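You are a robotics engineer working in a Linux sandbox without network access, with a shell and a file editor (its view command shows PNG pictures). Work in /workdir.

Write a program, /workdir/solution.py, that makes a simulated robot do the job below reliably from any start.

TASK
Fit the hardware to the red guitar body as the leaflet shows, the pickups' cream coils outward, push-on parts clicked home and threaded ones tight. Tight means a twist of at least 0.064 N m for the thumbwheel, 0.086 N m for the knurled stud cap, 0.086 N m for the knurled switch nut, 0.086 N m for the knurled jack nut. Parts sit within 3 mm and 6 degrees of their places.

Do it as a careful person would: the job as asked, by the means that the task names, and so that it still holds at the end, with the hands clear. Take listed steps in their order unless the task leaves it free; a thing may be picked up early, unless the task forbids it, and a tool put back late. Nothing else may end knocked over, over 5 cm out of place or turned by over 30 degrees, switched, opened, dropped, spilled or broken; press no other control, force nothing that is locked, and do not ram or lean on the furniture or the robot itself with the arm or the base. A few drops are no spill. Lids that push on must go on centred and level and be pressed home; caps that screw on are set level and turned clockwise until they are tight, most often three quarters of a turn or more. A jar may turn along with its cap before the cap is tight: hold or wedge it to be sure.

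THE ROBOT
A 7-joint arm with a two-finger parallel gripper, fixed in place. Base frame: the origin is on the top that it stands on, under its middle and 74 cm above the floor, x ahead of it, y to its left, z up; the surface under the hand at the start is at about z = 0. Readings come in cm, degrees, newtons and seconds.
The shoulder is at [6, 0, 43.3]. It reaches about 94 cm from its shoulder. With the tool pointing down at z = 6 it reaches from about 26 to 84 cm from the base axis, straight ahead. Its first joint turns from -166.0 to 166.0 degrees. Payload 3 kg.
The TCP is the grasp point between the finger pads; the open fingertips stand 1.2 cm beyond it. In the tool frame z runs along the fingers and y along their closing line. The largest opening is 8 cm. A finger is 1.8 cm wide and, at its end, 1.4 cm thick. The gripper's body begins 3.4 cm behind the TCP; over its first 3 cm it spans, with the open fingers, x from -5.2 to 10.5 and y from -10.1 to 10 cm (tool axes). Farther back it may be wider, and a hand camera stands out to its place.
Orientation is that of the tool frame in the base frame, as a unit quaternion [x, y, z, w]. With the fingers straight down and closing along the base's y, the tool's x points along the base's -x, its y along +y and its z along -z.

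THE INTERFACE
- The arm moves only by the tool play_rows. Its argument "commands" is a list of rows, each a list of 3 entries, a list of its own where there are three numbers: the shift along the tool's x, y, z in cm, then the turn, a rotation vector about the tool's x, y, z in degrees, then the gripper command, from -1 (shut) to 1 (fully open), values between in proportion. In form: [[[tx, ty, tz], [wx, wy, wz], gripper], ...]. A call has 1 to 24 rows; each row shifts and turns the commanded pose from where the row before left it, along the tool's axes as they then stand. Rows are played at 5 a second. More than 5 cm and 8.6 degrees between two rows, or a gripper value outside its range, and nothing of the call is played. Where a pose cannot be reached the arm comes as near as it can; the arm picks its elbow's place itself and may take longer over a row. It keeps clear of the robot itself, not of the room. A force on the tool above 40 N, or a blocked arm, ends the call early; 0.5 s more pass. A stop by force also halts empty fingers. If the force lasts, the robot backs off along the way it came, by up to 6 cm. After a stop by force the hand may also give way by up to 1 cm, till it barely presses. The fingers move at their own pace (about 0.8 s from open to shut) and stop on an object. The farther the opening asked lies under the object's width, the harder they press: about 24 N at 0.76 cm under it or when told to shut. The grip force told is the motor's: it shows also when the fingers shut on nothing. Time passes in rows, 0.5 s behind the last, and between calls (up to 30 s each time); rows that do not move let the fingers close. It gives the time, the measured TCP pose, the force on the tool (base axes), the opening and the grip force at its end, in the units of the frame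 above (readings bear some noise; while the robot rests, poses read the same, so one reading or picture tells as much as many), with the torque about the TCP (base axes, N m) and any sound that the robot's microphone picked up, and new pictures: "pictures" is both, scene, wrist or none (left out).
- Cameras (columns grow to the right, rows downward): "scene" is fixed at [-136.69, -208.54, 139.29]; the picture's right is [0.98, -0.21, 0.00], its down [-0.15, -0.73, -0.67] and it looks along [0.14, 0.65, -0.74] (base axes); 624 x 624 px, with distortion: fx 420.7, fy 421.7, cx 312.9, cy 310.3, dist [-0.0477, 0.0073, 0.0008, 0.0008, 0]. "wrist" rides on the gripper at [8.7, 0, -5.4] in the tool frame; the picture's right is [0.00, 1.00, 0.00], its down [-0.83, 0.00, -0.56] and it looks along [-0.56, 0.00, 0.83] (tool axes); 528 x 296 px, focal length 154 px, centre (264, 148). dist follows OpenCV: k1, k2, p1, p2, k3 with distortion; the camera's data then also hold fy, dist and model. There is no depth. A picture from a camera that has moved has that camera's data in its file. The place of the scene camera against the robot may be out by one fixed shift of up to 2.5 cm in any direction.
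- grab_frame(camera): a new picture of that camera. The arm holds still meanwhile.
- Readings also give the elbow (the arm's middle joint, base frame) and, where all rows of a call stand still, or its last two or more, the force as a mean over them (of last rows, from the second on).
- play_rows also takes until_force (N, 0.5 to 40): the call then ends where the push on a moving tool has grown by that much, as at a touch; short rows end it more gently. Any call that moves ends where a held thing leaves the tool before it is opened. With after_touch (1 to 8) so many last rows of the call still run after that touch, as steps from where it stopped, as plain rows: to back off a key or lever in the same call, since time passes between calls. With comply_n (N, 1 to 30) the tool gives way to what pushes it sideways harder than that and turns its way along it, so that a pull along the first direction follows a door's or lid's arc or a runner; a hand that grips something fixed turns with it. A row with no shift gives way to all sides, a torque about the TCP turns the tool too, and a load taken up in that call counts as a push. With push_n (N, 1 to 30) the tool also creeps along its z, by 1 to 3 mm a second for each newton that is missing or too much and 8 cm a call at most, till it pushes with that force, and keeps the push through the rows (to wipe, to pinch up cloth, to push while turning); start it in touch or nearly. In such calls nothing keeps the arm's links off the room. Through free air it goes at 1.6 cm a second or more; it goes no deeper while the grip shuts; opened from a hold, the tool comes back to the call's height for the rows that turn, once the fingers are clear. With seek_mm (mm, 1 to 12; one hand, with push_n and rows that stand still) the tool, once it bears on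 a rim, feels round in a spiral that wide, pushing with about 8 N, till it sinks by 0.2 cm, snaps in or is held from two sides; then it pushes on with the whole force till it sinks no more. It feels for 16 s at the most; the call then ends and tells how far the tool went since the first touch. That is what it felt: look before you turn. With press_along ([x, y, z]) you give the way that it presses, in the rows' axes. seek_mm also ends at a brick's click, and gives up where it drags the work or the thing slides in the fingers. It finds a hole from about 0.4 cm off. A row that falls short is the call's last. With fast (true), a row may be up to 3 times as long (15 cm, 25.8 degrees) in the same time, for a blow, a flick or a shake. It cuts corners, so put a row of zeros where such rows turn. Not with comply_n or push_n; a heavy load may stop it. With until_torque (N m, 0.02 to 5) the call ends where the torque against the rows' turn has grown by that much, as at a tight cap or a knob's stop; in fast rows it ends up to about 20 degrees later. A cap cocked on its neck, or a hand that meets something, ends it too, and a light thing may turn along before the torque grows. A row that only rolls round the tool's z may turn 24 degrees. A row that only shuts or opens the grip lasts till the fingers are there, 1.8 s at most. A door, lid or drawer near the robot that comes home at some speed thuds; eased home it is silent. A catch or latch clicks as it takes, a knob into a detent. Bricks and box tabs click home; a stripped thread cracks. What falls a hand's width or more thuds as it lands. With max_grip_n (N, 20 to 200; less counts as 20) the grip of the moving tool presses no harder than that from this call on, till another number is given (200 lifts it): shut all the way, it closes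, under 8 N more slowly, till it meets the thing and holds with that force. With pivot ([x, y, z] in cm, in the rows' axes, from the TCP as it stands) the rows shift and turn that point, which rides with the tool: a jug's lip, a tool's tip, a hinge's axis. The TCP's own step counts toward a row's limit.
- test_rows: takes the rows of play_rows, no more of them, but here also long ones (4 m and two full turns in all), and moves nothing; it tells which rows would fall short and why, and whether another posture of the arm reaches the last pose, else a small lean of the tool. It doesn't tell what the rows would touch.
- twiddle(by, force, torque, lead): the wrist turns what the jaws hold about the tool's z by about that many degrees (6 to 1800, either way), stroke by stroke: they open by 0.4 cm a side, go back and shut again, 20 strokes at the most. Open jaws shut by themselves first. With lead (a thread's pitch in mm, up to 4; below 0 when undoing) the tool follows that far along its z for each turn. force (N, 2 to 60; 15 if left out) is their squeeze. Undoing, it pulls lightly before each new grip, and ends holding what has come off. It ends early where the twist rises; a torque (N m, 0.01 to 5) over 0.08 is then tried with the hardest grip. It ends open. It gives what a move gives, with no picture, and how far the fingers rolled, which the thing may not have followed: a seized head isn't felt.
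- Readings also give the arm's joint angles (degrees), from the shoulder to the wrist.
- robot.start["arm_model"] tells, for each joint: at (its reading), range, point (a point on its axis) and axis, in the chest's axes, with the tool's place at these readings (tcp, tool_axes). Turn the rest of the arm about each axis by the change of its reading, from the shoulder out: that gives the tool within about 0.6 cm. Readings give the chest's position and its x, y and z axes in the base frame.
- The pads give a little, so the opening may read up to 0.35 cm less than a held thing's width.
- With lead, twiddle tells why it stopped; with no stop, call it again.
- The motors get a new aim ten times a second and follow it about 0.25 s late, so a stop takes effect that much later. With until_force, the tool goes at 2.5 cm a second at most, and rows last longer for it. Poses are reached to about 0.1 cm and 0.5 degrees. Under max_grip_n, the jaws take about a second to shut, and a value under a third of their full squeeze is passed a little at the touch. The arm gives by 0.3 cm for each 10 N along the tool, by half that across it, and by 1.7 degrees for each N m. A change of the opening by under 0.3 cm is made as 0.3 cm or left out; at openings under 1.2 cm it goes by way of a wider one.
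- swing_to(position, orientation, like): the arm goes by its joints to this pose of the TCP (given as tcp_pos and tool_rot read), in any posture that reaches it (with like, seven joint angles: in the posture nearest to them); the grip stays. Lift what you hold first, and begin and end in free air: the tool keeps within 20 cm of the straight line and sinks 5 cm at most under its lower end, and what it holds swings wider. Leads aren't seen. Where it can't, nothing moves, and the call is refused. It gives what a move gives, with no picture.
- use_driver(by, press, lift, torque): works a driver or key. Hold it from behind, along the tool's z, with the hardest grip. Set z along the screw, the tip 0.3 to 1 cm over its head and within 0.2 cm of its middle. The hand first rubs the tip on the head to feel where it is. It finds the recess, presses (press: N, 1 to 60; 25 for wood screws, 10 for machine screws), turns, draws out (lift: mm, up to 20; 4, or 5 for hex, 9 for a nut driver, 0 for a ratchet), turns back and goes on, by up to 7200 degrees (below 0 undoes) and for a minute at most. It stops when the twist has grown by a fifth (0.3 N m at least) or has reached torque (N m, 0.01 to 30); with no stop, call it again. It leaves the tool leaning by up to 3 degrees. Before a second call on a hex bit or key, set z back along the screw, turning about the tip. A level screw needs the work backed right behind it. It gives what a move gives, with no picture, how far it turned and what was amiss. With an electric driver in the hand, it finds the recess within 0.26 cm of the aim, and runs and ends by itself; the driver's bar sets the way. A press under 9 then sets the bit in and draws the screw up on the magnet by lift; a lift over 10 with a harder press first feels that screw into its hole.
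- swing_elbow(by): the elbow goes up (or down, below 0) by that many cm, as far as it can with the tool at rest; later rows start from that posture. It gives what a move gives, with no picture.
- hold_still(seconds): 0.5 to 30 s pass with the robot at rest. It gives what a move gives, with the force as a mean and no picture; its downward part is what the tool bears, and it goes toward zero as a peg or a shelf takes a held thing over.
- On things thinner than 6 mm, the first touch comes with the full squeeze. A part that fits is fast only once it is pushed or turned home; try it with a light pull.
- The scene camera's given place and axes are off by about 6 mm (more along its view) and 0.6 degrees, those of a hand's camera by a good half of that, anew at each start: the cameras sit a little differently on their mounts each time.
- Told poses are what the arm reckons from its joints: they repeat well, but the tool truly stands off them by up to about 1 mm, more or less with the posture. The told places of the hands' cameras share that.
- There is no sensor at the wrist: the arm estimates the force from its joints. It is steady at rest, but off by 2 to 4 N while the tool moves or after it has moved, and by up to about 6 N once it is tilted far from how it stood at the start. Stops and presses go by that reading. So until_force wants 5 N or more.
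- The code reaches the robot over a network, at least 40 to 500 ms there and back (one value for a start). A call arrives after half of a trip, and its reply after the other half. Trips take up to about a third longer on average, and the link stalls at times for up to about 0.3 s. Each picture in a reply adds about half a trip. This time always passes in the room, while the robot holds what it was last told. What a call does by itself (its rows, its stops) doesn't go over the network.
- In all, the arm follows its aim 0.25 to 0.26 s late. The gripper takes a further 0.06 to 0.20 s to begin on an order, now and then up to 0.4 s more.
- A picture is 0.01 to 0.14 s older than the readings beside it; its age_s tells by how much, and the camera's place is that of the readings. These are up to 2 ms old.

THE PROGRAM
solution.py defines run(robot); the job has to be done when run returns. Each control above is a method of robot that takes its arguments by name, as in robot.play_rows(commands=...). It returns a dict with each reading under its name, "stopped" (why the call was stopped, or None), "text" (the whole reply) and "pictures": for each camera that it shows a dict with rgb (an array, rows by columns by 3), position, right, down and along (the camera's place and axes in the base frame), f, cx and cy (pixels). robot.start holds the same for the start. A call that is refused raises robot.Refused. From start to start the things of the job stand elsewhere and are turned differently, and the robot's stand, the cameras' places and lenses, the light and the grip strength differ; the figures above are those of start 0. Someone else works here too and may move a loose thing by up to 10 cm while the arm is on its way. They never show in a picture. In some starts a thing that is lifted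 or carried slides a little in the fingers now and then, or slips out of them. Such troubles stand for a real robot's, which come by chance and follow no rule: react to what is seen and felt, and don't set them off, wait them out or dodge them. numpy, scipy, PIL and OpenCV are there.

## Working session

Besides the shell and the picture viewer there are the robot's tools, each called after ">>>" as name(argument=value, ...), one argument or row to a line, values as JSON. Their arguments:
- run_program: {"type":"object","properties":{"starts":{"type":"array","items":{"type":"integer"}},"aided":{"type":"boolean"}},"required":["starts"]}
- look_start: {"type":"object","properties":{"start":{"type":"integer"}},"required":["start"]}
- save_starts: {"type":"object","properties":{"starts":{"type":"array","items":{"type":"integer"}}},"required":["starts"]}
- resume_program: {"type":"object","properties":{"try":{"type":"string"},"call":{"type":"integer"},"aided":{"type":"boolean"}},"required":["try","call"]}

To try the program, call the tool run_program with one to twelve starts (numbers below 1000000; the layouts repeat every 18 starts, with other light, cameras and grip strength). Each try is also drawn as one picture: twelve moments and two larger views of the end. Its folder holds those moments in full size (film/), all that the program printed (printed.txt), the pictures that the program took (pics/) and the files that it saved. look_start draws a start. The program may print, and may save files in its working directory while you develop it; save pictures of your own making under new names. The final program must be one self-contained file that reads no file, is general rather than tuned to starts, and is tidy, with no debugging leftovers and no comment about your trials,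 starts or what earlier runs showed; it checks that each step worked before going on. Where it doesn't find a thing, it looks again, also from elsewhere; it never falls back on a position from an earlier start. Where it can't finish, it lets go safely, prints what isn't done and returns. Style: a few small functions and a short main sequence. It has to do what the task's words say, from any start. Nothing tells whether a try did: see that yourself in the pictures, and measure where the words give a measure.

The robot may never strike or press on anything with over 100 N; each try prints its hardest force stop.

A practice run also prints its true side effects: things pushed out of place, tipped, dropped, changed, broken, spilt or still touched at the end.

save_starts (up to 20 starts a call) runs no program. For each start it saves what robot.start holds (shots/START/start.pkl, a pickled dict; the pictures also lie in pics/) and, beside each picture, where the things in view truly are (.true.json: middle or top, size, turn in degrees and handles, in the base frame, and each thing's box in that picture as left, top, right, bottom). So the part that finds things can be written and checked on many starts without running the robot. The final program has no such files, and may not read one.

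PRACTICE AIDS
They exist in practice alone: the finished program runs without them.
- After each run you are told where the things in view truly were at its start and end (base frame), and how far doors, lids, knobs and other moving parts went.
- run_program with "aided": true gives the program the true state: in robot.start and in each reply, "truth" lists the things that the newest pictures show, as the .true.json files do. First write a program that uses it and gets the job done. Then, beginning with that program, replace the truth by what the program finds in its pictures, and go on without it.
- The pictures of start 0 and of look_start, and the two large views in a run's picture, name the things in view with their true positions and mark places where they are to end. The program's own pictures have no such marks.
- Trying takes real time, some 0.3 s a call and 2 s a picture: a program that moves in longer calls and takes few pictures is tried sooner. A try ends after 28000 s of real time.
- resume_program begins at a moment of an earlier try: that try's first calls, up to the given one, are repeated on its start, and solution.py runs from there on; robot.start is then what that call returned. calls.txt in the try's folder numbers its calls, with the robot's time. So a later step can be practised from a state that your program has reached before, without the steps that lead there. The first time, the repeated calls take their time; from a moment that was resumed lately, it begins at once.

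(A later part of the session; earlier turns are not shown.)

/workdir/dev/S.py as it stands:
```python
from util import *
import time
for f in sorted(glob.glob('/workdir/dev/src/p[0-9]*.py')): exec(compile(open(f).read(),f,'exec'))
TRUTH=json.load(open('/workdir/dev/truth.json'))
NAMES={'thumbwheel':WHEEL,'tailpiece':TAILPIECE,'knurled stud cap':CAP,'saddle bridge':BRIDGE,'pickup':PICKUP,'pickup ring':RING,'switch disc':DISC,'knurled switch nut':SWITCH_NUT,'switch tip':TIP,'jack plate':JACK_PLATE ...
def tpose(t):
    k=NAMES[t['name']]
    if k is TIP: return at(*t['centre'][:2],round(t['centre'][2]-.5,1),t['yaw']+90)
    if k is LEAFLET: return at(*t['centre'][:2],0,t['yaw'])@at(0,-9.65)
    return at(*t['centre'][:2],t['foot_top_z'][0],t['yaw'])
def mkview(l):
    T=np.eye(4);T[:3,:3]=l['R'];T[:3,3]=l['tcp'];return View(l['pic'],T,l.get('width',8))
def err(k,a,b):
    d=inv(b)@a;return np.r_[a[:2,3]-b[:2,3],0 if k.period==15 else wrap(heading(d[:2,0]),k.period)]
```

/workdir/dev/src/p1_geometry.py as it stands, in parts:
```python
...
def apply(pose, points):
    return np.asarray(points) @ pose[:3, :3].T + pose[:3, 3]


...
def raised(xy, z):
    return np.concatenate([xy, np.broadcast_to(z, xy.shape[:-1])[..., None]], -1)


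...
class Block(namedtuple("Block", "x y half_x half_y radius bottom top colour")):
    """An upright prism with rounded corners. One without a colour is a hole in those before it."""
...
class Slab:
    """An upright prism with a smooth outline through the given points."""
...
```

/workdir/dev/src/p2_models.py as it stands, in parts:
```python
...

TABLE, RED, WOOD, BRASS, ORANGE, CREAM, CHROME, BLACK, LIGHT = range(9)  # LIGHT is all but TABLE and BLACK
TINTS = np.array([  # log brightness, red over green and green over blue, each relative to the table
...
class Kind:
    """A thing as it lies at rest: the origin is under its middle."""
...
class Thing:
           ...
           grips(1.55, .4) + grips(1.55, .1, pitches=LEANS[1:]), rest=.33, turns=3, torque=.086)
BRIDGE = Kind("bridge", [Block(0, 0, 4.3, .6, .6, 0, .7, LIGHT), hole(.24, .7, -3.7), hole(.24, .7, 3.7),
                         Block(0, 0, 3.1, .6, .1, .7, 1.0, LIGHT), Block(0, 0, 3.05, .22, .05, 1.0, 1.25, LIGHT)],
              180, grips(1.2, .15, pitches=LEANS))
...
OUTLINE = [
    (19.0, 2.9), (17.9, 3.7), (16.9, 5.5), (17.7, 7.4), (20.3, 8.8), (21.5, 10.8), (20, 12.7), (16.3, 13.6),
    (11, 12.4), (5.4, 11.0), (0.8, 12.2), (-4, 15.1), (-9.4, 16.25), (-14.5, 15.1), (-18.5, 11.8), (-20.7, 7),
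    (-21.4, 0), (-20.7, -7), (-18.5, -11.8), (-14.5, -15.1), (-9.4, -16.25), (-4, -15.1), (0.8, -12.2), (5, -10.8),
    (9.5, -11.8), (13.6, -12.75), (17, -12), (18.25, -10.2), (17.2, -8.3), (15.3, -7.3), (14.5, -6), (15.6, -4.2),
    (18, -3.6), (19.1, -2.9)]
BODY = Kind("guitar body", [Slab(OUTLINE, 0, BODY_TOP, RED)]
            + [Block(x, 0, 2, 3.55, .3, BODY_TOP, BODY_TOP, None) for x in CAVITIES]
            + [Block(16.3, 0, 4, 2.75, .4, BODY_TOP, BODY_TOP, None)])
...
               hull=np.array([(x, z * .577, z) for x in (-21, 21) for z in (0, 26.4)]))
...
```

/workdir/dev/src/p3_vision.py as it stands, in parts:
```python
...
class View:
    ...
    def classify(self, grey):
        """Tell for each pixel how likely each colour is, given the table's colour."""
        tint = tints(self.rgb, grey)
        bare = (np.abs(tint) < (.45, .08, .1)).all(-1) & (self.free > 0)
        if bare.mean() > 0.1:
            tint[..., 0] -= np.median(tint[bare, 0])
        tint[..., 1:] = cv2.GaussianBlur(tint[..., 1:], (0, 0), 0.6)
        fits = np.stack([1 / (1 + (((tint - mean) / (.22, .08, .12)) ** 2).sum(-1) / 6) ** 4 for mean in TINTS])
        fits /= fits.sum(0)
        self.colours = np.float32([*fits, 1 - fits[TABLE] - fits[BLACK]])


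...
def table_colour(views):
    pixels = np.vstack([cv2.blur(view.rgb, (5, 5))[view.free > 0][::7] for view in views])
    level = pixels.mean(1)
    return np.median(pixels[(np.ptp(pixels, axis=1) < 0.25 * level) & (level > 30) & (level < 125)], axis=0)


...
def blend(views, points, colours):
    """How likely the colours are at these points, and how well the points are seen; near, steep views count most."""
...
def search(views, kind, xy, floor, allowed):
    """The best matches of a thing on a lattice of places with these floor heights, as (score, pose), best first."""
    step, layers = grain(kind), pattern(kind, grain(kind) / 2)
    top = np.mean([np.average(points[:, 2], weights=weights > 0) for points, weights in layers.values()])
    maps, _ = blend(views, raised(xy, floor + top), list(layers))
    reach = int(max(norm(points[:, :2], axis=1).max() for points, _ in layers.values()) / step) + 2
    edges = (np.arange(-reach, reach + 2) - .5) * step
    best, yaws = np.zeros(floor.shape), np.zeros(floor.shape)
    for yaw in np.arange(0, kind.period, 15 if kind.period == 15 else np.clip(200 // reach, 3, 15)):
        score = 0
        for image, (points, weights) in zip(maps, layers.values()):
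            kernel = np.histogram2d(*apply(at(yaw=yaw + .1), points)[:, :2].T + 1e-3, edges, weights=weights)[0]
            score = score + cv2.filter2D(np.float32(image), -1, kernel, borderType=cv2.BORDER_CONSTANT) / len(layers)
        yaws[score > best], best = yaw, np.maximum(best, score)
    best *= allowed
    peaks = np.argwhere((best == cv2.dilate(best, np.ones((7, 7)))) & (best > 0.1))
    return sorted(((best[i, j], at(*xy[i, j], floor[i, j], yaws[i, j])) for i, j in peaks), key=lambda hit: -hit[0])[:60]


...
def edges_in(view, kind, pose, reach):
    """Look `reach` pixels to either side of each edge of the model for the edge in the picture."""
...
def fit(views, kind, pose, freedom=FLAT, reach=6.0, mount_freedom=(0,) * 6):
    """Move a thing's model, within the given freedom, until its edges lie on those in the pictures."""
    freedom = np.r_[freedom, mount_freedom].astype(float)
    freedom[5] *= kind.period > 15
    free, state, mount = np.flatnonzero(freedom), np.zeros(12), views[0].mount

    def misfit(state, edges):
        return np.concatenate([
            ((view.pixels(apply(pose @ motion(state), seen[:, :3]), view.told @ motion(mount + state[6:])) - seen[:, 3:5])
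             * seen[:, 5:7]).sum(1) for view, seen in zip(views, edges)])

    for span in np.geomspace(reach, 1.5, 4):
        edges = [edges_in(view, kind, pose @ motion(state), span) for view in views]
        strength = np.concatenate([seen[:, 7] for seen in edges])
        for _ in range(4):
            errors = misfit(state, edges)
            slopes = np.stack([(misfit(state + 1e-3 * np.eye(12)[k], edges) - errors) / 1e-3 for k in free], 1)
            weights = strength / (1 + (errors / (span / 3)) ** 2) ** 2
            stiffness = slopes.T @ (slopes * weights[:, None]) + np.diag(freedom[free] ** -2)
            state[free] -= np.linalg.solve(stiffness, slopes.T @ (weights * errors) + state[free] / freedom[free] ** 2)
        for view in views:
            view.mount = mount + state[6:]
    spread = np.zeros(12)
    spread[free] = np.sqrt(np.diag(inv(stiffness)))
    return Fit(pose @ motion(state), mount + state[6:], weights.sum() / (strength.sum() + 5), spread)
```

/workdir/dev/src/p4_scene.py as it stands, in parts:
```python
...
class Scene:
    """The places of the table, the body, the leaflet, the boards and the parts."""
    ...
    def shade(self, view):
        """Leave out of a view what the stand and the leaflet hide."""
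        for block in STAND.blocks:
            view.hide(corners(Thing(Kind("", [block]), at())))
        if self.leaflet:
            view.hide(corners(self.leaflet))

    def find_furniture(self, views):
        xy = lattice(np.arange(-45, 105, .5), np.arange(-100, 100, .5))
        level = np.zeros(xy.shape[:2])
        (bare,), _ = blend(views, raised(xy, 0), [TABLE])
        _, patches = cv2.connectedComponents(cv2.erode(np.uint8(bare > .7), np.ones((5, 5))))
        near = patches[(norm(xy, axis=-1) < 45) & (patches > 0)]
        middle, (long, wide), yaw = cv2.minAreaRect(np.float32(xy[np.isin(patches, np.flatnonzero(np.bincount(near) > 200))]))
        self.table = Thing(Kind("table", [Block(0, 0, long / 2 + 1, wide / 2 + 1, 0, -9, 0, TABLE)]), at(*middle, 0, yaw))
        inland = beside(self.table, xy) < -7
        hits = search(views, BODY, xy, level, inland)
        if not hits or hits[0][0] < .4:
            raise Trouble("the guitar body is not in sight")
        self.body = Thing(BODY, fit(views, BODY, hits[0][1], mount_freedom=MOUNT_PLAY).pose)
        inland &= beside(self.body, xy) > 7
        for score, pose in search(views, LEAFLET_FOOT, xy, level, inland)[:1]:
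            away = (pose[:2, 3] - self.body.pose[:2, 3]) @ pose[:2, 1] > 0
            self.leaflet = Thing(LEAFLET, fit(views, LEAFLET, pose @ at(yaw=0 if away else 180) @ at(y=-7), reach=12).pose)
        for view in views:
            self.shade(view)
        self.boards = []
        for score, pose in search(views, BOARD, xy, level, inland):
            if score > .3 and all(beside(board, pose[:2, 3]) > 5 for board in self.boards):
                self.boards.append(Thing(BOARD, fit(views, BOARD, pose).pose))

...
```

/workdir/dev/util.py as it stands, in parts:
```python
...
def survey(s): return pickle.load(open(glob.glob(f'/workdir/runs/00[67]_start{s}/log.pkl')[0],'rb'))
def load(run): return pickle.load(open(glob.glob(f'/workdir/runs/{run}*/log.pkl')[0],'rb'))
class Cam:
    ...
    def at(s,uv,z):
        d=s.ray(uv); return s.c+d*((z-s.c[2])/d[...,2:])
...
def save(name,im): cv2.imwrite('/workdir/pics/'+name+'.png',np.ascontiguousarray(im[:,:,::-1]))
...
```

```bash
cd /workdir/dev; python - <<'E'
s=open('src/p2_models.py').read()
s=s.replace("CHROME, BLACK, LIGHT = range(9)  # LIGHT is all but TABLE and BLACK","CHROME, BLACK = range(8)\nLIGHT, PALE = 8, 9  # all but TABLE and BLACK; BRASS, CREAM or CHROME")
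s=s.replace("0, .7, LIGHT)","0, .7, PALE)").replace(".7, 1.0, LIGHT), Block(0, 0, 3.05, .22, .05, 1.0, 1.25, LIGHT)",".7, 1.0, PALE), Block(0, 0, 3.05, .22, .05, 1.0, 1.25, PALE)")
open('src/p2_models.py','w').write(s)
s=open('src/p3_vision.py').read()
s=s.replace("1 - fits[TABLE] - fits[BLACK]])","1 - fits[TABLE] - fits[BLACK], fits[BRASS] + fits[CREAM] + fits[CHROME]])")
s=s.replace("""    maps, _ = blend(views, raised(xy, floor + top), list(layers))
""","""    maps, seen = blend(views, raised(xy, floor + top), list(layers))
    seen = np.float32(seen > .01)
    maps = [np.where(seen, image, cv2.blur(image * seen, (25, 25)) / (cv2.blur(seen, (25, 25)) + 1e-3)) for image in maps]
""").replace("    best *= allowed\n","    best *= allowed * cv2.dilate(seen, np.ones((9, 9)))\n")
s+='''
def best_fit(views, kind, poses, **options):
    return max((fit(views, kind, pose, **options) for pose in poses), key=lambda result: result.support)

'''
s=s.replace("weights.sum() / (strength.sum() + 5), spread)","weights.sum() / (len(weights) + 5), spread)")
open('src/p3_vision.py','w').write(s)
s=open('src/p4_scene.py').read()
s=s.replace("""            self.leaflet = Thing(LEAFLET, fit(views, LEAFLET, pose @ at(yaw=0 if away else 180) @ at(y=-7), reach=12).pose)
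""","""            feet = [pose @ at(yaw=0 if away else 180) @ at(x, -7) for x in (-4, -2, 0, 2, 4)]
            self.leaflet = Thing(LEAFLET, best_fit(views, LEAFLET, feet, reach=10).pose)
""").replace("fit(views, BOARD, pose).pose","best_fit(views, BOARD, (pose, pose @ at(yaw=90))).pose")
open('src/p4_scene.py','w').write(s)
E
cat > t2.py <<'E'
from S import *
import S
L=load('008')[:22]+survey(14)[3:7]
V=[mkview(l) for l in L];g=table_colour([mkview(l) for l in survey(14)[1:]]);sc=Scene()
e=np.array([.078,-.12,.112,-.458,.048,-.018])
for v in V: v.classify(g);v.mount=e;sc.shade(v)
pose=at(39.18,-5.556,0,-133.05)
O=np.array(OUTLINE,float)
O=np.insert(O,[4,17-0,18-1,29],[[19,8.2],[-21.2,-3.6],[-21.2,-3.7],[16.2,-7.8]],axis=0) if 0 else O
def slab(O): return Slab(O,0,4.2,RED)
for it,span in enumerate((5,3,2,2,1.5)):
    K=Kind('b',[slab(O)]+BODY.blocks[1:]);Q=[];W=[]
    for v in V:
        E=edges_in(v,Kind('b',K.blocks[:1]),pose,span)
        E=E[(E[:,7]>.5)&~((E[:,0]>12)&(abs(E[:,1])<3.1))]
        c=v.camera;d=np.c_[(E[:,3:5]-v.centre)/v.focal,np.ones(len(E))]@c[:3,:3].T
        P=c[:3,3]+d*((4.2-c[2,3])/d[:,2:]);r=norm(P-c[:3,3],axis=1)
        Q.append(apply(inv(pose),P)[:,:2]);W.append(15*(c[2,3]-4.2)/r**2)
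    Q=np.vstack(Q);W=np.minimum(np.concatenate(W),1)
    def res(x):
        s=slab(x.reshape(-1,2));_,i=s.tree.query(Q)
        return np.r_[((Q-s.outline[i])*s.outward[i]).sum(1)*W,(x-O.ravel())*.03]
    r=least_squares(res,O.ravel(),loss='cauchy',f_scale=.02,max_nfev=8,diff_step=1e-4);O=r.x.reshape(-1,2)
    print(len(Q),np.percentile(abs(r.fun[:len(Q)]/W),[50,75,90]).round(3).tolist())
print([tuple(p) for p in O.round(2).tolist()])
im=np.full((900,1200,3),255,'u1');s=slab(O);_,i=s.tree.query(Q);d=((Q-s.outline[i])*s.outward[i]).sum(1)
for p in s.outline: cv2.circle(im,(int(600+p[0]*23),int(450-p[1]*23)),1,(0,0,0),-1)
for p,w in zip(s.outline[i]+s.outward[i]*d[:,None]*10,W): cv2.circle(im,(int(600+p[0]*23),int(450-p[1]*23)),1,(255,int(230*(1-w)),0),-1)
for p in O: cv2.circle(im,(int(600+p[0]*23),int(450-p[1]*23)),4,(0,0,255),1)
save('a',im)
E
timeout 500 python t2.py
```

```text
2540 [0.034, 0.063, 0.098]
2555 [0.031, 0.057, 0.089]
2560 [0.031, 0.059, 0.091]
2559 [0.031, 0.059, 0.091]
2559 [0.031, 0.059, 0.088]
[(20.12, 4.54), (19.55, 3.43), (17.06, 4.63), (17.73, 7.35), (20.48, 8.96), (21.52, 10.95), (20.16, 12.55), (16.25, 13.64), (11.04, 12.58), (6.38, 11.06), (1.75, 11.78), (-3.2, 14.66), (-9.1, 16.24), (-14.51, 15.21), (-18.44, 11.92), (-20.73, 6.88), (-21.41, 0.07), (-20.44, -6.79), (-18.15, -11.87), (-14.37, -15.13), (-9.42, -16.26), (-3.53, -14.91), (0.65, -12.15), (4.86, -10.69), (9.48, -11.71), (13.57, -12.65), (17.19, -11.63), (18.18, -10.36), (17.62, -8.67), (15.69, -7.67), (14.41, -6.09), (15.28, -4.18), (17.7, -3.68), (19.52, -2.24)]
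```

View /workdir/pics/a.png

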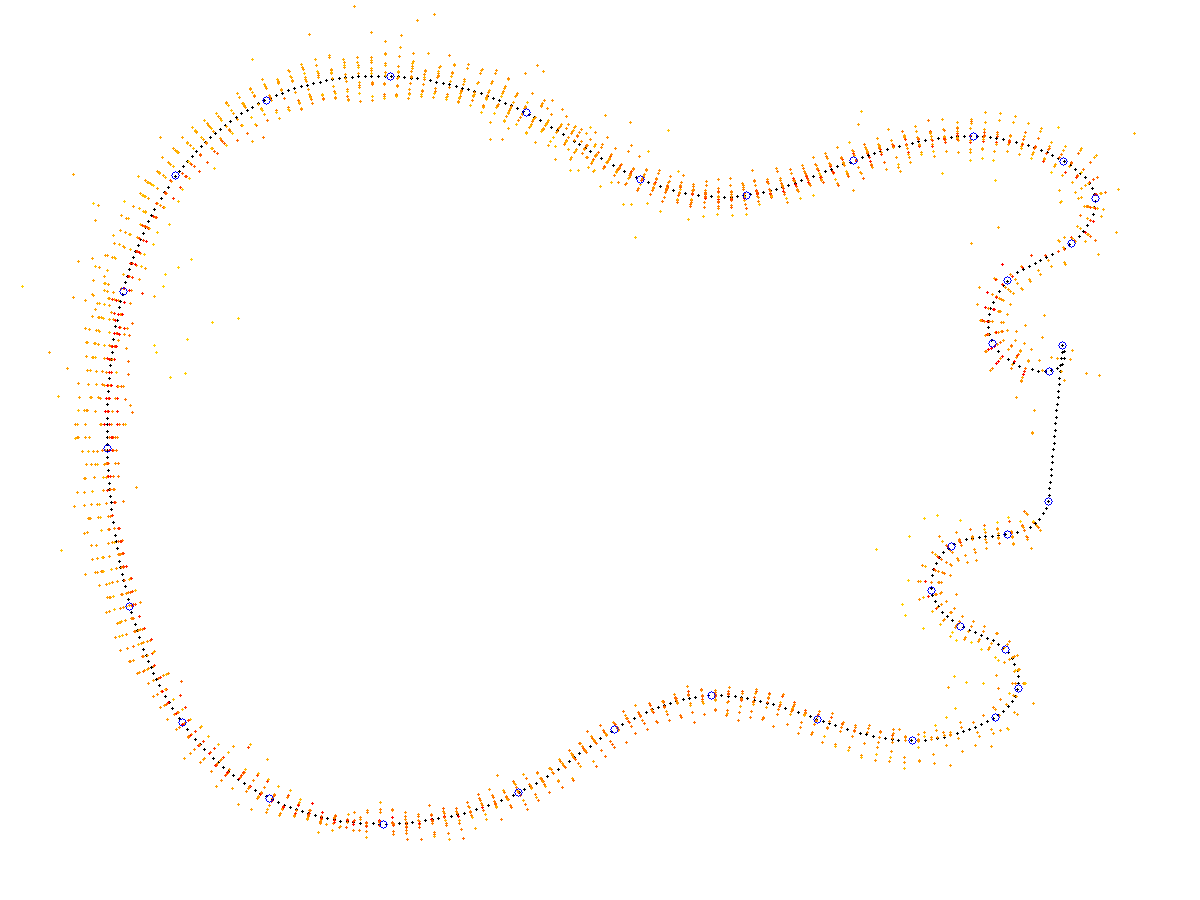

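```bash
cd /workdir; ls -la . dev dev/src; wc -l dev/src/*.py dev/*.py
```

```text
.:
total 48
drwxr-xr-x  8 agent agent 4096 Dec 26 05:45 .
drwxr-xr-x 22 root  root  4096 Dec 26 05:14 ..
drwx------  3 agent agent 4096 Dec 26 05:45 .config
drwxr-xr-x  3 agent agent 4096 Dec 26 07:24 dev
drwxr-xr-x  2 agent agent 4096 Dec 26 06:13 pics
drwxr-xr-x 39 agent agent 4096 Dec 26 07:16 runs
drwxr-xr-x 40 agent agent 4096 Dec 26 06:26 shots
-rw-r--r--  1 agent agent 9681 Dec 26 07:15 solution.py
drwxr-xr-x  3 agent agent 4096 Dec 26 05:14 start0

dev:
total 12812
drwxr-xr-x 3 agent agent     4096 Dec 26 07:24 .
drwxr-xr-x 8 agent agent     4096 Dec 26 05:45 ..
-rw-r--r-- 1 agent agent     1562 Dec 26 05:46 E.pkl
-rw-r--r-- 1 agent agent     1037 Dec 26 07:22 S.py
-rw-r--r-- 1 agent agent     1671 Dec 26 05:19 base0.py
-rw-r--r-- 1 agent agent     4745 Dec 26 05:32 base1.py
-rw-r--r-- 1 agent agent     3900 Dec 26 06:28 base2.py
-rw-r--r-- 1 agent agent 12960128 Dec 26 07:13 bodyortho.npy
-rw-r--r-- 1 agent agent     2335 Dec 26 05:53 fit.py
-rw-r--r-- 1 agent agent      744 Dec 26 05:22 kin.py
-rw-r--r-- 1 agent agent     1339 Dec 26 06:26 lay.py
-rw-r--r-- 1 agent agent     1283 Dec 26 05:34 layouts.py
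-rw-r--r-- 1 agent agent      929 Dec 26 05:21 leaf.py
-rw-r--r-- 1 agent agent      894 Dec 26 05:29 leaf2.py
-rw-r--r-- 1 agent agent      530 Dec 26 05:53 m1.py
-rw-r--r-- 1 agent agent     1369 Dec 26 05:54 m2.py
-rw-r--r-- 1 agent agent      893 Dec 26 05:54 m3.py
-rw-r--r-- 1 agent agent     2291 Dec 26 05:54 m4.py
-rwxr-xr-x 1 agent agent      418 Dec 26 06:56 show.sh
drwxr-xr-x 2 agent agent     4096 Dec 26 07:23 src
-rw-r--r-- 1 agent agent     1612 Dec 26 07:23 t.py
-rw-r--r-- 1 agent agent     1741 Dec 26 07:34 t2.py
-rw-r--r-- 1 agent agent    55656 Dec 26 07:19 truth.json
-rw-r--r-- 1 agent agent     3263 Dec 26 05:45 util.py
-rw-r--r-- 1 agent agent      272 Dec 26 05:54 x008.npy

dev/src:
total 48
drwxr-xr-x 2 agent agent  4096 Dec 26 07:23 .
drwxr-xr-x 3 agent agent  4096 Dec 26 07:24 ..
-rw-r--r-- 1 agent agent  4470 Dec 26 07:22 p1_geometry.py
-rw-r--r-- 1 agent agent  8964 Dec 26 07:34 p2_models.py
-rw-r--r-- 1 agent agent 11529 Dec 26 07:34 p3_vision.py
-rw-r--r-- 1 agent agent  5382 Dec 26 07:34 p4_scene.py
  133 dev/src/p1_geometry.py
  136 dev/src/p2_models.py
  207 dev/src/p3_vision.py
  103 dev/src/p4_scene.py
   14 dev/S.py
   37 dev/base0.py
  106 dev/base1.py
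   67 dev/base2.py
   50 dev/fit.py
   17 dev/kin.py
   19 dev/lay.py
   25 dev/layouts.py
   19 dev/leaf.py
   22 dev/leaf2.py
   12 dev/m1.py
   30 dev/m2.py
   17 dev/m3.py
   43 dev/m4.py
   19 dev/t.py
   30 dev/t2.py
   64 dev/util.py
 1170 total
```

```bash
cd /workdir; cat dev/src/p1_geometry.py dev/src/p2_models.py
```

```text
"""Fits the hardware to the red guitar body, in the order of the leaflet.

Lengths are in cm and angles in degrees. A pose is a 4x4 matrix, in the base frame unless said otherwise.
"""
from collections import namedtuple
from dataclasses import dataclass, field
from functools import lru_cache
from itertools import product

import cv2
import numpy as np
from scipy.interpolate import CubicSpline
from scipy.ndimage import gaussian_filter1d
from scipy.spatial import cKDTree
from scipy.spatial.transform import Rotation

inv, norm = np.linalg.inv, np.linalg.norm


class Trouble(Exception):
    """Something did not go as it should; the step may be tried again."""


# ---------------------------------------------------------------- geometry

X, Y, Z = range(3)


def turn(axis, degrees):
    """Turn about one axis; an array of angles gives an array of poses."""
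    angle = np.radians(degrees)
    pose = np.tile(np.eye(4), np.shape(angle) + (1, 1))
    i, j = (axis + 1) % 3, (axis + 2) % 3
    pose[..., i, i] = pose[..., j, j] = np.cos(angle)
    pose[..., j, i], pose[..., i, j] = np.sin(angle), -np.sin(angle)
    return pose


def at(x=0.0, y=0.0, z=0.0, yaw=0.0):
    pose = turn(Z, yaw)
    pose[:3, 3] = x, y, z
    return pose


def motion(values):
    """Pose of a shift (three numbers) and a rotation vector (three more)."""
    pose = at(*values[:3])
    pose[:3, :3] = Rotation.from_rotvec(values[3:6], degrees=True).as_matrix()
    return pose


def rotation_vector(pose):
    return Rotation.from_matrix(pose[:3, :3]).as_rotvec(degrees=True)


def apply(pose, points):
    return np.asarray(points) @ pose[:3, :3].T + pose[:3, 3]


def unit(vectors):
    return vectors / norm(vectors, axis=-1, keepdims=True)


def wrap(degrees, period=360):
    return (degrees + period / 2) % period - period / 2


def heading(vector):
    return np.degrees(np.arctan2(vector[1], vector[0]))


def lattice(*axes):
    return np.stack(np.meshgrid(*axes, indexing="ij"), -1)


def raised(xy, z):
    return np.concatenate([xy, np.broadcast_to(z, xy.shape[:-1])[..., None]], -1)


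def pointing_down(pitch=0.0, roll=0.0):
    """Fingers down and closing along y, the camera looking along +x; a negative pitch raises the camera."""
    return turn(X, roll) @ turn(Y, 180 - pitch)


class Block(namedtuple("Block", "x y half_x half_y radius bottom top colour")):
    """An upright prism with rounded corners. One without a colour is a hole in those before it."""

    def outside(self, xy):
        """Signed distance from the rim, seen from above."""
        excess = np.abs(xy - (self.x, self.y)) - (self.half_x - self.radius, self.half_y - self.radius)
        return norm(np.maximum(excess, 0), axis=-1) + np.minimum(excess.max(-1), 0) - self.radius

    def rim(self):
        """Points along the rim, anticlockwise."""
        angles = np.radians(np.arange(3, 366, 6))
        outward = np.c_[np.cos(angles), np.sin(angles)]
        corners = np.sign(outward) * (self.half_x - self.radius, self.half_y - self.radius)
        return evenly(corners + self.radius * outward + (self.x, self.y))


class Slab:
    """An upright prism with a smooth outline through the given points."""

    def __init__(self, points, bottom, top, colour):
        self.bottom, self.top, self.colour = bottom, top, colour
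        knots = np.r_[0, np.cumsum(norm(np.diff(points, axis=0), axis=1) ** 0.5)]
        curve = CubicSpline(knots, points)(np.linspace(0, knots[-1], 600))
        self.outline = evenly(np.vstack([curve, curve[:1]]), 500)
        self.tree = cKDTree(self.outline)
        self.outward = unit(np.roll(self.outline, -1, 0) - np.roll(self.outline, 1, 0))[:, ::-1] * (1, -1)

    def outside(self, xy):
        distance, nearest = self.tree.query(xy)
        return distance * np.sign(((xy - self.outline[nearest]) * self.outward[nearest]).sum(-1))

    def rim(self):
        return self.outline[::2]


def evenly(loop, count=None):
    """Evenly spaced points along a line that ends where it began."""
    length = np.r_[0, np.cumsum(norm(np.diff(loop, axis=0), axis=1))]
    places = np.linspace(0, length[-1], count or int(np.clip(length[-1] / 0.15, 12, 90)), endpoint=False)
    return np.stack([np.interp(places, length, column) for column in loop.T], 1)


def disc(radius, bottom, top, colour, x=0.0, y=0.0):
    return Block(x, y, radius, radius, radius, bottom, top, colour)


def hole(radius, top, x=0.0, y=0.0):
    return disc(radius, top, top, None, x, y)


# ---------------------------------------------------------------- the things

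TABLE, RED, WOOD, BRASS, ORANGE, CREAM, CHROME, BLACK = range(8)
LIGHT, PALE = 8, 9  # all but TABLE and BLACK; BRASS, CREAM or CHROME
TINTS = np.array([  # log brightness, red over green and green over blue, each relative to the table
    (0, 0, 0), (-.18, .68, .06), (.03, .29, .40), (.1, .27, .76), (-.04, .53, .58), (.56, .1, .26),
    (.6, .03, .05), (-.68, .04, .05)])
BOARD_TOP, PEG_TOP, BODY_TOP = 0.8, 1.7, 4.2
FINGERTIP = 1.2

Grip = namedtuple("Grip", "pose width cost")  # the tool's pose in the frame of the part


@dataclass(eq=False)
class Kind:
    """A thing as it lies at rest: the origin is under its middle."""
    name: str
    blocks: list
    period: int = 360                  # it looks the same after this turn
    grips: list = field(default_factory=list)
    pegged: bool = False               # it waits on the pegs of a board
    drop: float = 0.0                  # it may be let go this far over its seat
    rest: float = 0.0                  # how far over its seat it stands before it is pushed or turned home
    turns: int = 0                     # length of its thread
    torque: float = 0.0                # twist that counts as tight, N m
    click: float = 0.0                 # push that clicks it home, N
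    span: float = 0.0                  # opening at which the fingertips press on it
    upend: np.ndarray = field(default_factory=lambda: np.eye(4))  # its frame, seen from its seat
    hull: np.ndarray = None            # points that span its silhouette, if it has no flat face on top

    @property
    def height(self):
        return max(block.top for block in self.blocks)


@dataclass(eq=False)
class Thing:
    kind: Kind
    pose: np.ndarray


def grips(width, sole, x=0.0, y=0.0, yaw=0.0, pitches=(0,), rolls=(0,), cost=0.0):
    """Ways to pinch a part at (x, y), with the lowest corner of the fingers `sole` over its foot."""
    ways = []
    for pitch, roll in product(pitches, rolls):
        tool = pointing_down(pitch, roll) @ at(-0.6 * np.clip(pitch / 45, -1, 1), 0, -0.8)
        corners = apply(tool, lattice((-0.9, 0.9), (-width / 2, width / 2), (FINGERTIP,)))
        pose = at(x, y, sole - corners[..., 2].min(), yaw) @ tool
        ways.append(Grip(pose, width, cost + abs(pitch) / 10 + abs(roll) / 1.5))
    return ways


def lying(profile, lean):
    """Pose and surface points of a turned shape, given as (height, radius) pairs, that lies on its side."""
    length, radius = np.max(profile, axis=0)
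    pose = at(z=radius * 0.92) @ turn(Y, 90 - lean) @ at(z=-length / 2)
    spins = turn(Z, np.arange(0, 360, 15))
    return pose, apply(pose, np.vstack([spins[:, :3, :3] @ (r, 0, z) for z, r in profile]))


LEANS = (0, -15, 15, -30, -45)
WHEEL = Kind("thumbwheel", [disc(.88, 0, .4, BRASS), hole(.25, .4)], 15, grips(1.75, -.5) + grips(1.75, .05, cost=2),
             pegged=True, rest=.4, turns=6, torque=.064)
TAILPIECE = Kind("tailpiece", [Block(0, 0, 5, .85, .85, 0, .8, CHROME), hole(.35, .8, -4.1), hole(.35, .8, 4.1),
                               Block(0, 0, 3, .8, .1, .8, 1.4, CHROME)], 180, grips(1.7, .15, pitches=LEANS))
CAP = Kind("stud cap", [disc(.8, 0, 1.05, CHROME), disc(.68, 1.05, 1.25, CHROME)], 15,
           grips(1.55, .4) + grips(1.55, .1, pitches=LEANS[1:]), rest=.33, turns=3, torque=.086)
BRIDGE = Kind("bridge", [Block(0, 0, 4.3, .6, .6, 0, .7, PALE), hole(.24, .7, -3.7), hole(.24, .7, 3.7),
                         Block(0, 0, 3.1, .6, .1, .7, 1.0, PALE), Block(0, 0, 3.05, .22, .05, 1.0, 1.25, PALE)],
              180, grips(1.2, .15, pitches=LEANS))
PICKUP = Kind("pickup", [Block(-.95, 0, .95, 3.45, .95, 0, 2.3, BLACK), Block(.95, 0, .95, 3.45, .95, 0, 2.3, CREAM)]
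              + [disc(.27, 2.3, 2.3, CHROME, -.95, y) for y in np.arange(-2.5, 3)], 360,
              [way for yaw in (90, -90) for way in grips(3.8, 1.5, yaw=yaw) + grips(3.8, .8, yaw=yaw, pitches=LEANS[1:])]
              + [way for yaw in (0, 180) for way in grips(6.9, .8, yaw=yaw, pitches=LEANS, cost=3)], drop=.6)
RING = Kind("pickup ring", [Block(0, 0, 2.3, 4.45, .4, 0, .7, CREAM), Block(0, 0, 1.93, 3.5, .1, .7, .7, None)], 180,
            grips(.9, .3, y=-3.98) + grips(.9, .3, y=3.98), pegged=True, drop=.75, rest=.1, click=30, span=7.2)
DISC = Kind("switch disc", [disc(1.7, 0, .2, CREAM), hole(.62, .2)], 15, grips(3.35, -.1) + grips(3.35, .02, cost=2),
            pegged=True, drop=.2)
SWITCH_NUT = Kind("switch nut", [disc(.98, 0, .6, BRASS), hole(.6, .6)], 15, grips(1.95, -.3) + grips(1.95, .05, cost=2),
                  pegged=True, rest=.52, turns=6, torque=.086)
JACK_PLATE = Kind("jack plate", [Block(0, 0, 1.8, 1.8, .5, 0, .2, BLACK), hole(.5, .2)], 90,
                  grips(3.6, -.1) + grips(3.6, .02, cost=2), pegged=True, drop=.2)
JACK_NUT = Kind("jack nut", [disc(.83, 0, .6, CHROME), hole(.5, .6)], 15, grips(1.7, -.3) + grips(1.7, .05, cost=2),
                pegged=True, rest=.52, turns=6, torque=.086)
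CONTROL_PLATE = Kind("control plate", [Block(0, 0, 7.9, 1.7, 1.7, 0, .2, CHROME)]
                     + [hole(.48, .2, x) for x in (-6, -2, 2, 6)], 180,
                     [way for x in (0, -4, 4, -7, 7) for roll in (0, -5, 5, -10, 10)
                      for way in grips(3.4, -.15 - abs(roll) * .055, x=np.clip(x, -6, 6), rolls=(roll,),
                                       pitches=(0, -20, 20), cost=abs(x) / 4)], pegged=True, drop=.9)
CREAM_KNOB, BLACK_KNOB = (
    Kind(name, [disc(1.2, 0, 1.2, colour), disc(1.1, 1.2, 1.4, colour), disc(.7, 1.4, 1.4, BRASS)], 15,
         grips(2.4, .7) + grips(2.4, .45, pitches=LEANS[1:]), rest=.7, click=14)
    for name, colour in (("cream knob", CREAM), ("black knob", BLACK)))
TIP_AT_REST, TIP_HULL = lying([(0, .37), (1.15, .5), (1.7, .27)], 5)
TIP = Kind("switch tip", [Block(0, 0, .85, .45, .3, 0, .95, ORANGE)], 360,
           [Grip(at(.3, 0, .52) @ pointing_down(-50) @ at(.6, 0, -.9), 1.0, 0)]
           + [way for yaw in range(0, 360, 15) for side in (0, -.55, .55) for way in
              grips(1 + .7 * abs(np.sin(np.radians(yaw))), .08, *at(yaw=yaw)[:2, 0] * side, yaw=yaw,
                    cost=2 + 2 * abs(side) + abs(wrap(yaw, 90)) / 10)],
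           rest=.55, click=14, upend=inv(TIP_AT_REST), hull=TIP_HULL)

POSTS, STUDS = [(-5.91, 3.7), (-5.91, -3.7)], [(-10.51, 4.1), (-10.51, -4.1)]
SWITCH, JACK, CAVITIES = (15.09, 9.95), (-16.7, 6.6), (-1.53, 8.69)
CONTROLS = at(-8.72, -10.84, BODY_TOP, 8)
SHAFTS = [tuple(apply(CONTROLS, (x, 0, 0))[:2]) for x in (-6, -2, 2, 6)]
OUTLINE = [
    (19.0, 2.9), (17.9, 3.7), (16.9, 5.5), (17.7, 7.4), (20.3, 8.8), (21.5, 10.8), (20, 12.7), (16.3, 13.6),
    (11, 12.4), (5.4, 11.0), (0.8, 12.2), (-4, 15.1), (-9.4, 16.25), (-14.5, 15.1), (-18.5, 11.8), (-20.7, 7),
    (-21.4, 0), (-20.7, -7), (-18.5, -11.8), (-14.5, -15.1), (-9.4, -16.25), (-4, -15.1), (0.8, -12.2), (5, -10.8),
    (9.5, -11.8), (13.6, -12.75), (17, -12), (18.25, -10.2), (17.2, -8.3), (15.3, -7.3), (14.5, -6), (15.6, -4.2),
    (18, -3.6), (19.1, -2.9)]
BODY = Kind("guitar body", [Slab(OUTLINE, 0, BODY_TOP, RED)]
            + [Block(x, 0, 2, 3.55, .3, BODY_TOP, BODY_TOP, None) for x in CAVITIES]
            + [Block(16.3, 0, 4, 2.75, .4, BODY_TOP, BODY_TOP, None)])
FITTINGS = Kind("fittings of the body", [disc(.45, BODY_TOP, 6.2, CHROME, *xy) for xy in POSTS + STUDS]
                + [disc(.45, BODY_TOP, 5.4, BRASS, *xy) for xy in SHAFTS]
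                + [disc(.6, BODY_TOP, 6.35, CHROME, *SWITCH), disc(.5, BODY_TOP, 5.05, CHROME, *JACK)]
                + [disc(.8, 1.4, 2.8, CHROME, *xy) for xy in ((-22, 0), (22.1, 10.8))])
BOARD = Kind("parts board", [Block(0, 0, 8, 8.5, .05, 0, BOARD_TOP, LIGHT)], 180)
LEAFLET_FOOT = Kind("leaflet", [Block(0, 0, 21, 7, .1, 0, 0, LIGHT)], 180)
LEAFLET = Kind("leaflet", [Block(0, 9.3 + z * .29, 21.5, 10.7 - z * .29, .1, z - 2, z, LIGHT) for z in range(2, 30, 2)],
               hull=np.array([(x, z * .577, z) for x in (-21, 21) for z in (0, 26.4)]))
STAND = Kind("robot stand", [Block(-2.42, 4.3, 17.08, 17.4, .1, 7, 10, BLACK), Block(6, 0, 10.4, 9.6, 9.6, 10, 30, BLACK)])

PLAINEST_FIRST = [CONTROL_PLATE, RING, PICKUP, TAILPIECE, DISC, JACK_PLATE, CREAM_KNOB, BLACK_KNOB, WHEEL, SWITCH_NUT, TIP,
                  BRIDGE, CAP, JACK_NUT]
STEPS = (  # what the leaflet shows: each part with its seat in the frame of the body
    [(WHEEL, at(*xy, 4.7)) for xy in POSTS] + [(TAILPIECE, at(STUDS[0][0], 0, 4.6, 90))]
    + [(CAP, at(*xy, 5.4)) for xy in STUDS] + [(BRIDGE, at(POSTS[0][0], 0, 5.1, 90))]
    + [(PICKUP, at(CAVITIES[0], 0, 2.9, 180)), (PICKUP, at(CAVITIES[1], 0, 2.9))]
    + [(RING, at(x, 0, BODY_TOP)) for x in CAVITIES]
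    + [(DISC, at(*SWITCH, BODY_TOP)), (SWITCH_NUT, at(*SWITCH, 4.4)), (TIP, at(*SWITCH, 5.45))]
    + [(JACK_PLATE, at(*JACK, BODY_TOP)), (JACK_NUT, at(*JACK, 4.4)), (CONTROL_PLATE, CONTROLS)]
    + [(kind, at(*xy, 4.6)) for kind, xy in zip((CREAM_KNOB, BLACK_KNOB) * 2, SHAFTS)])
```

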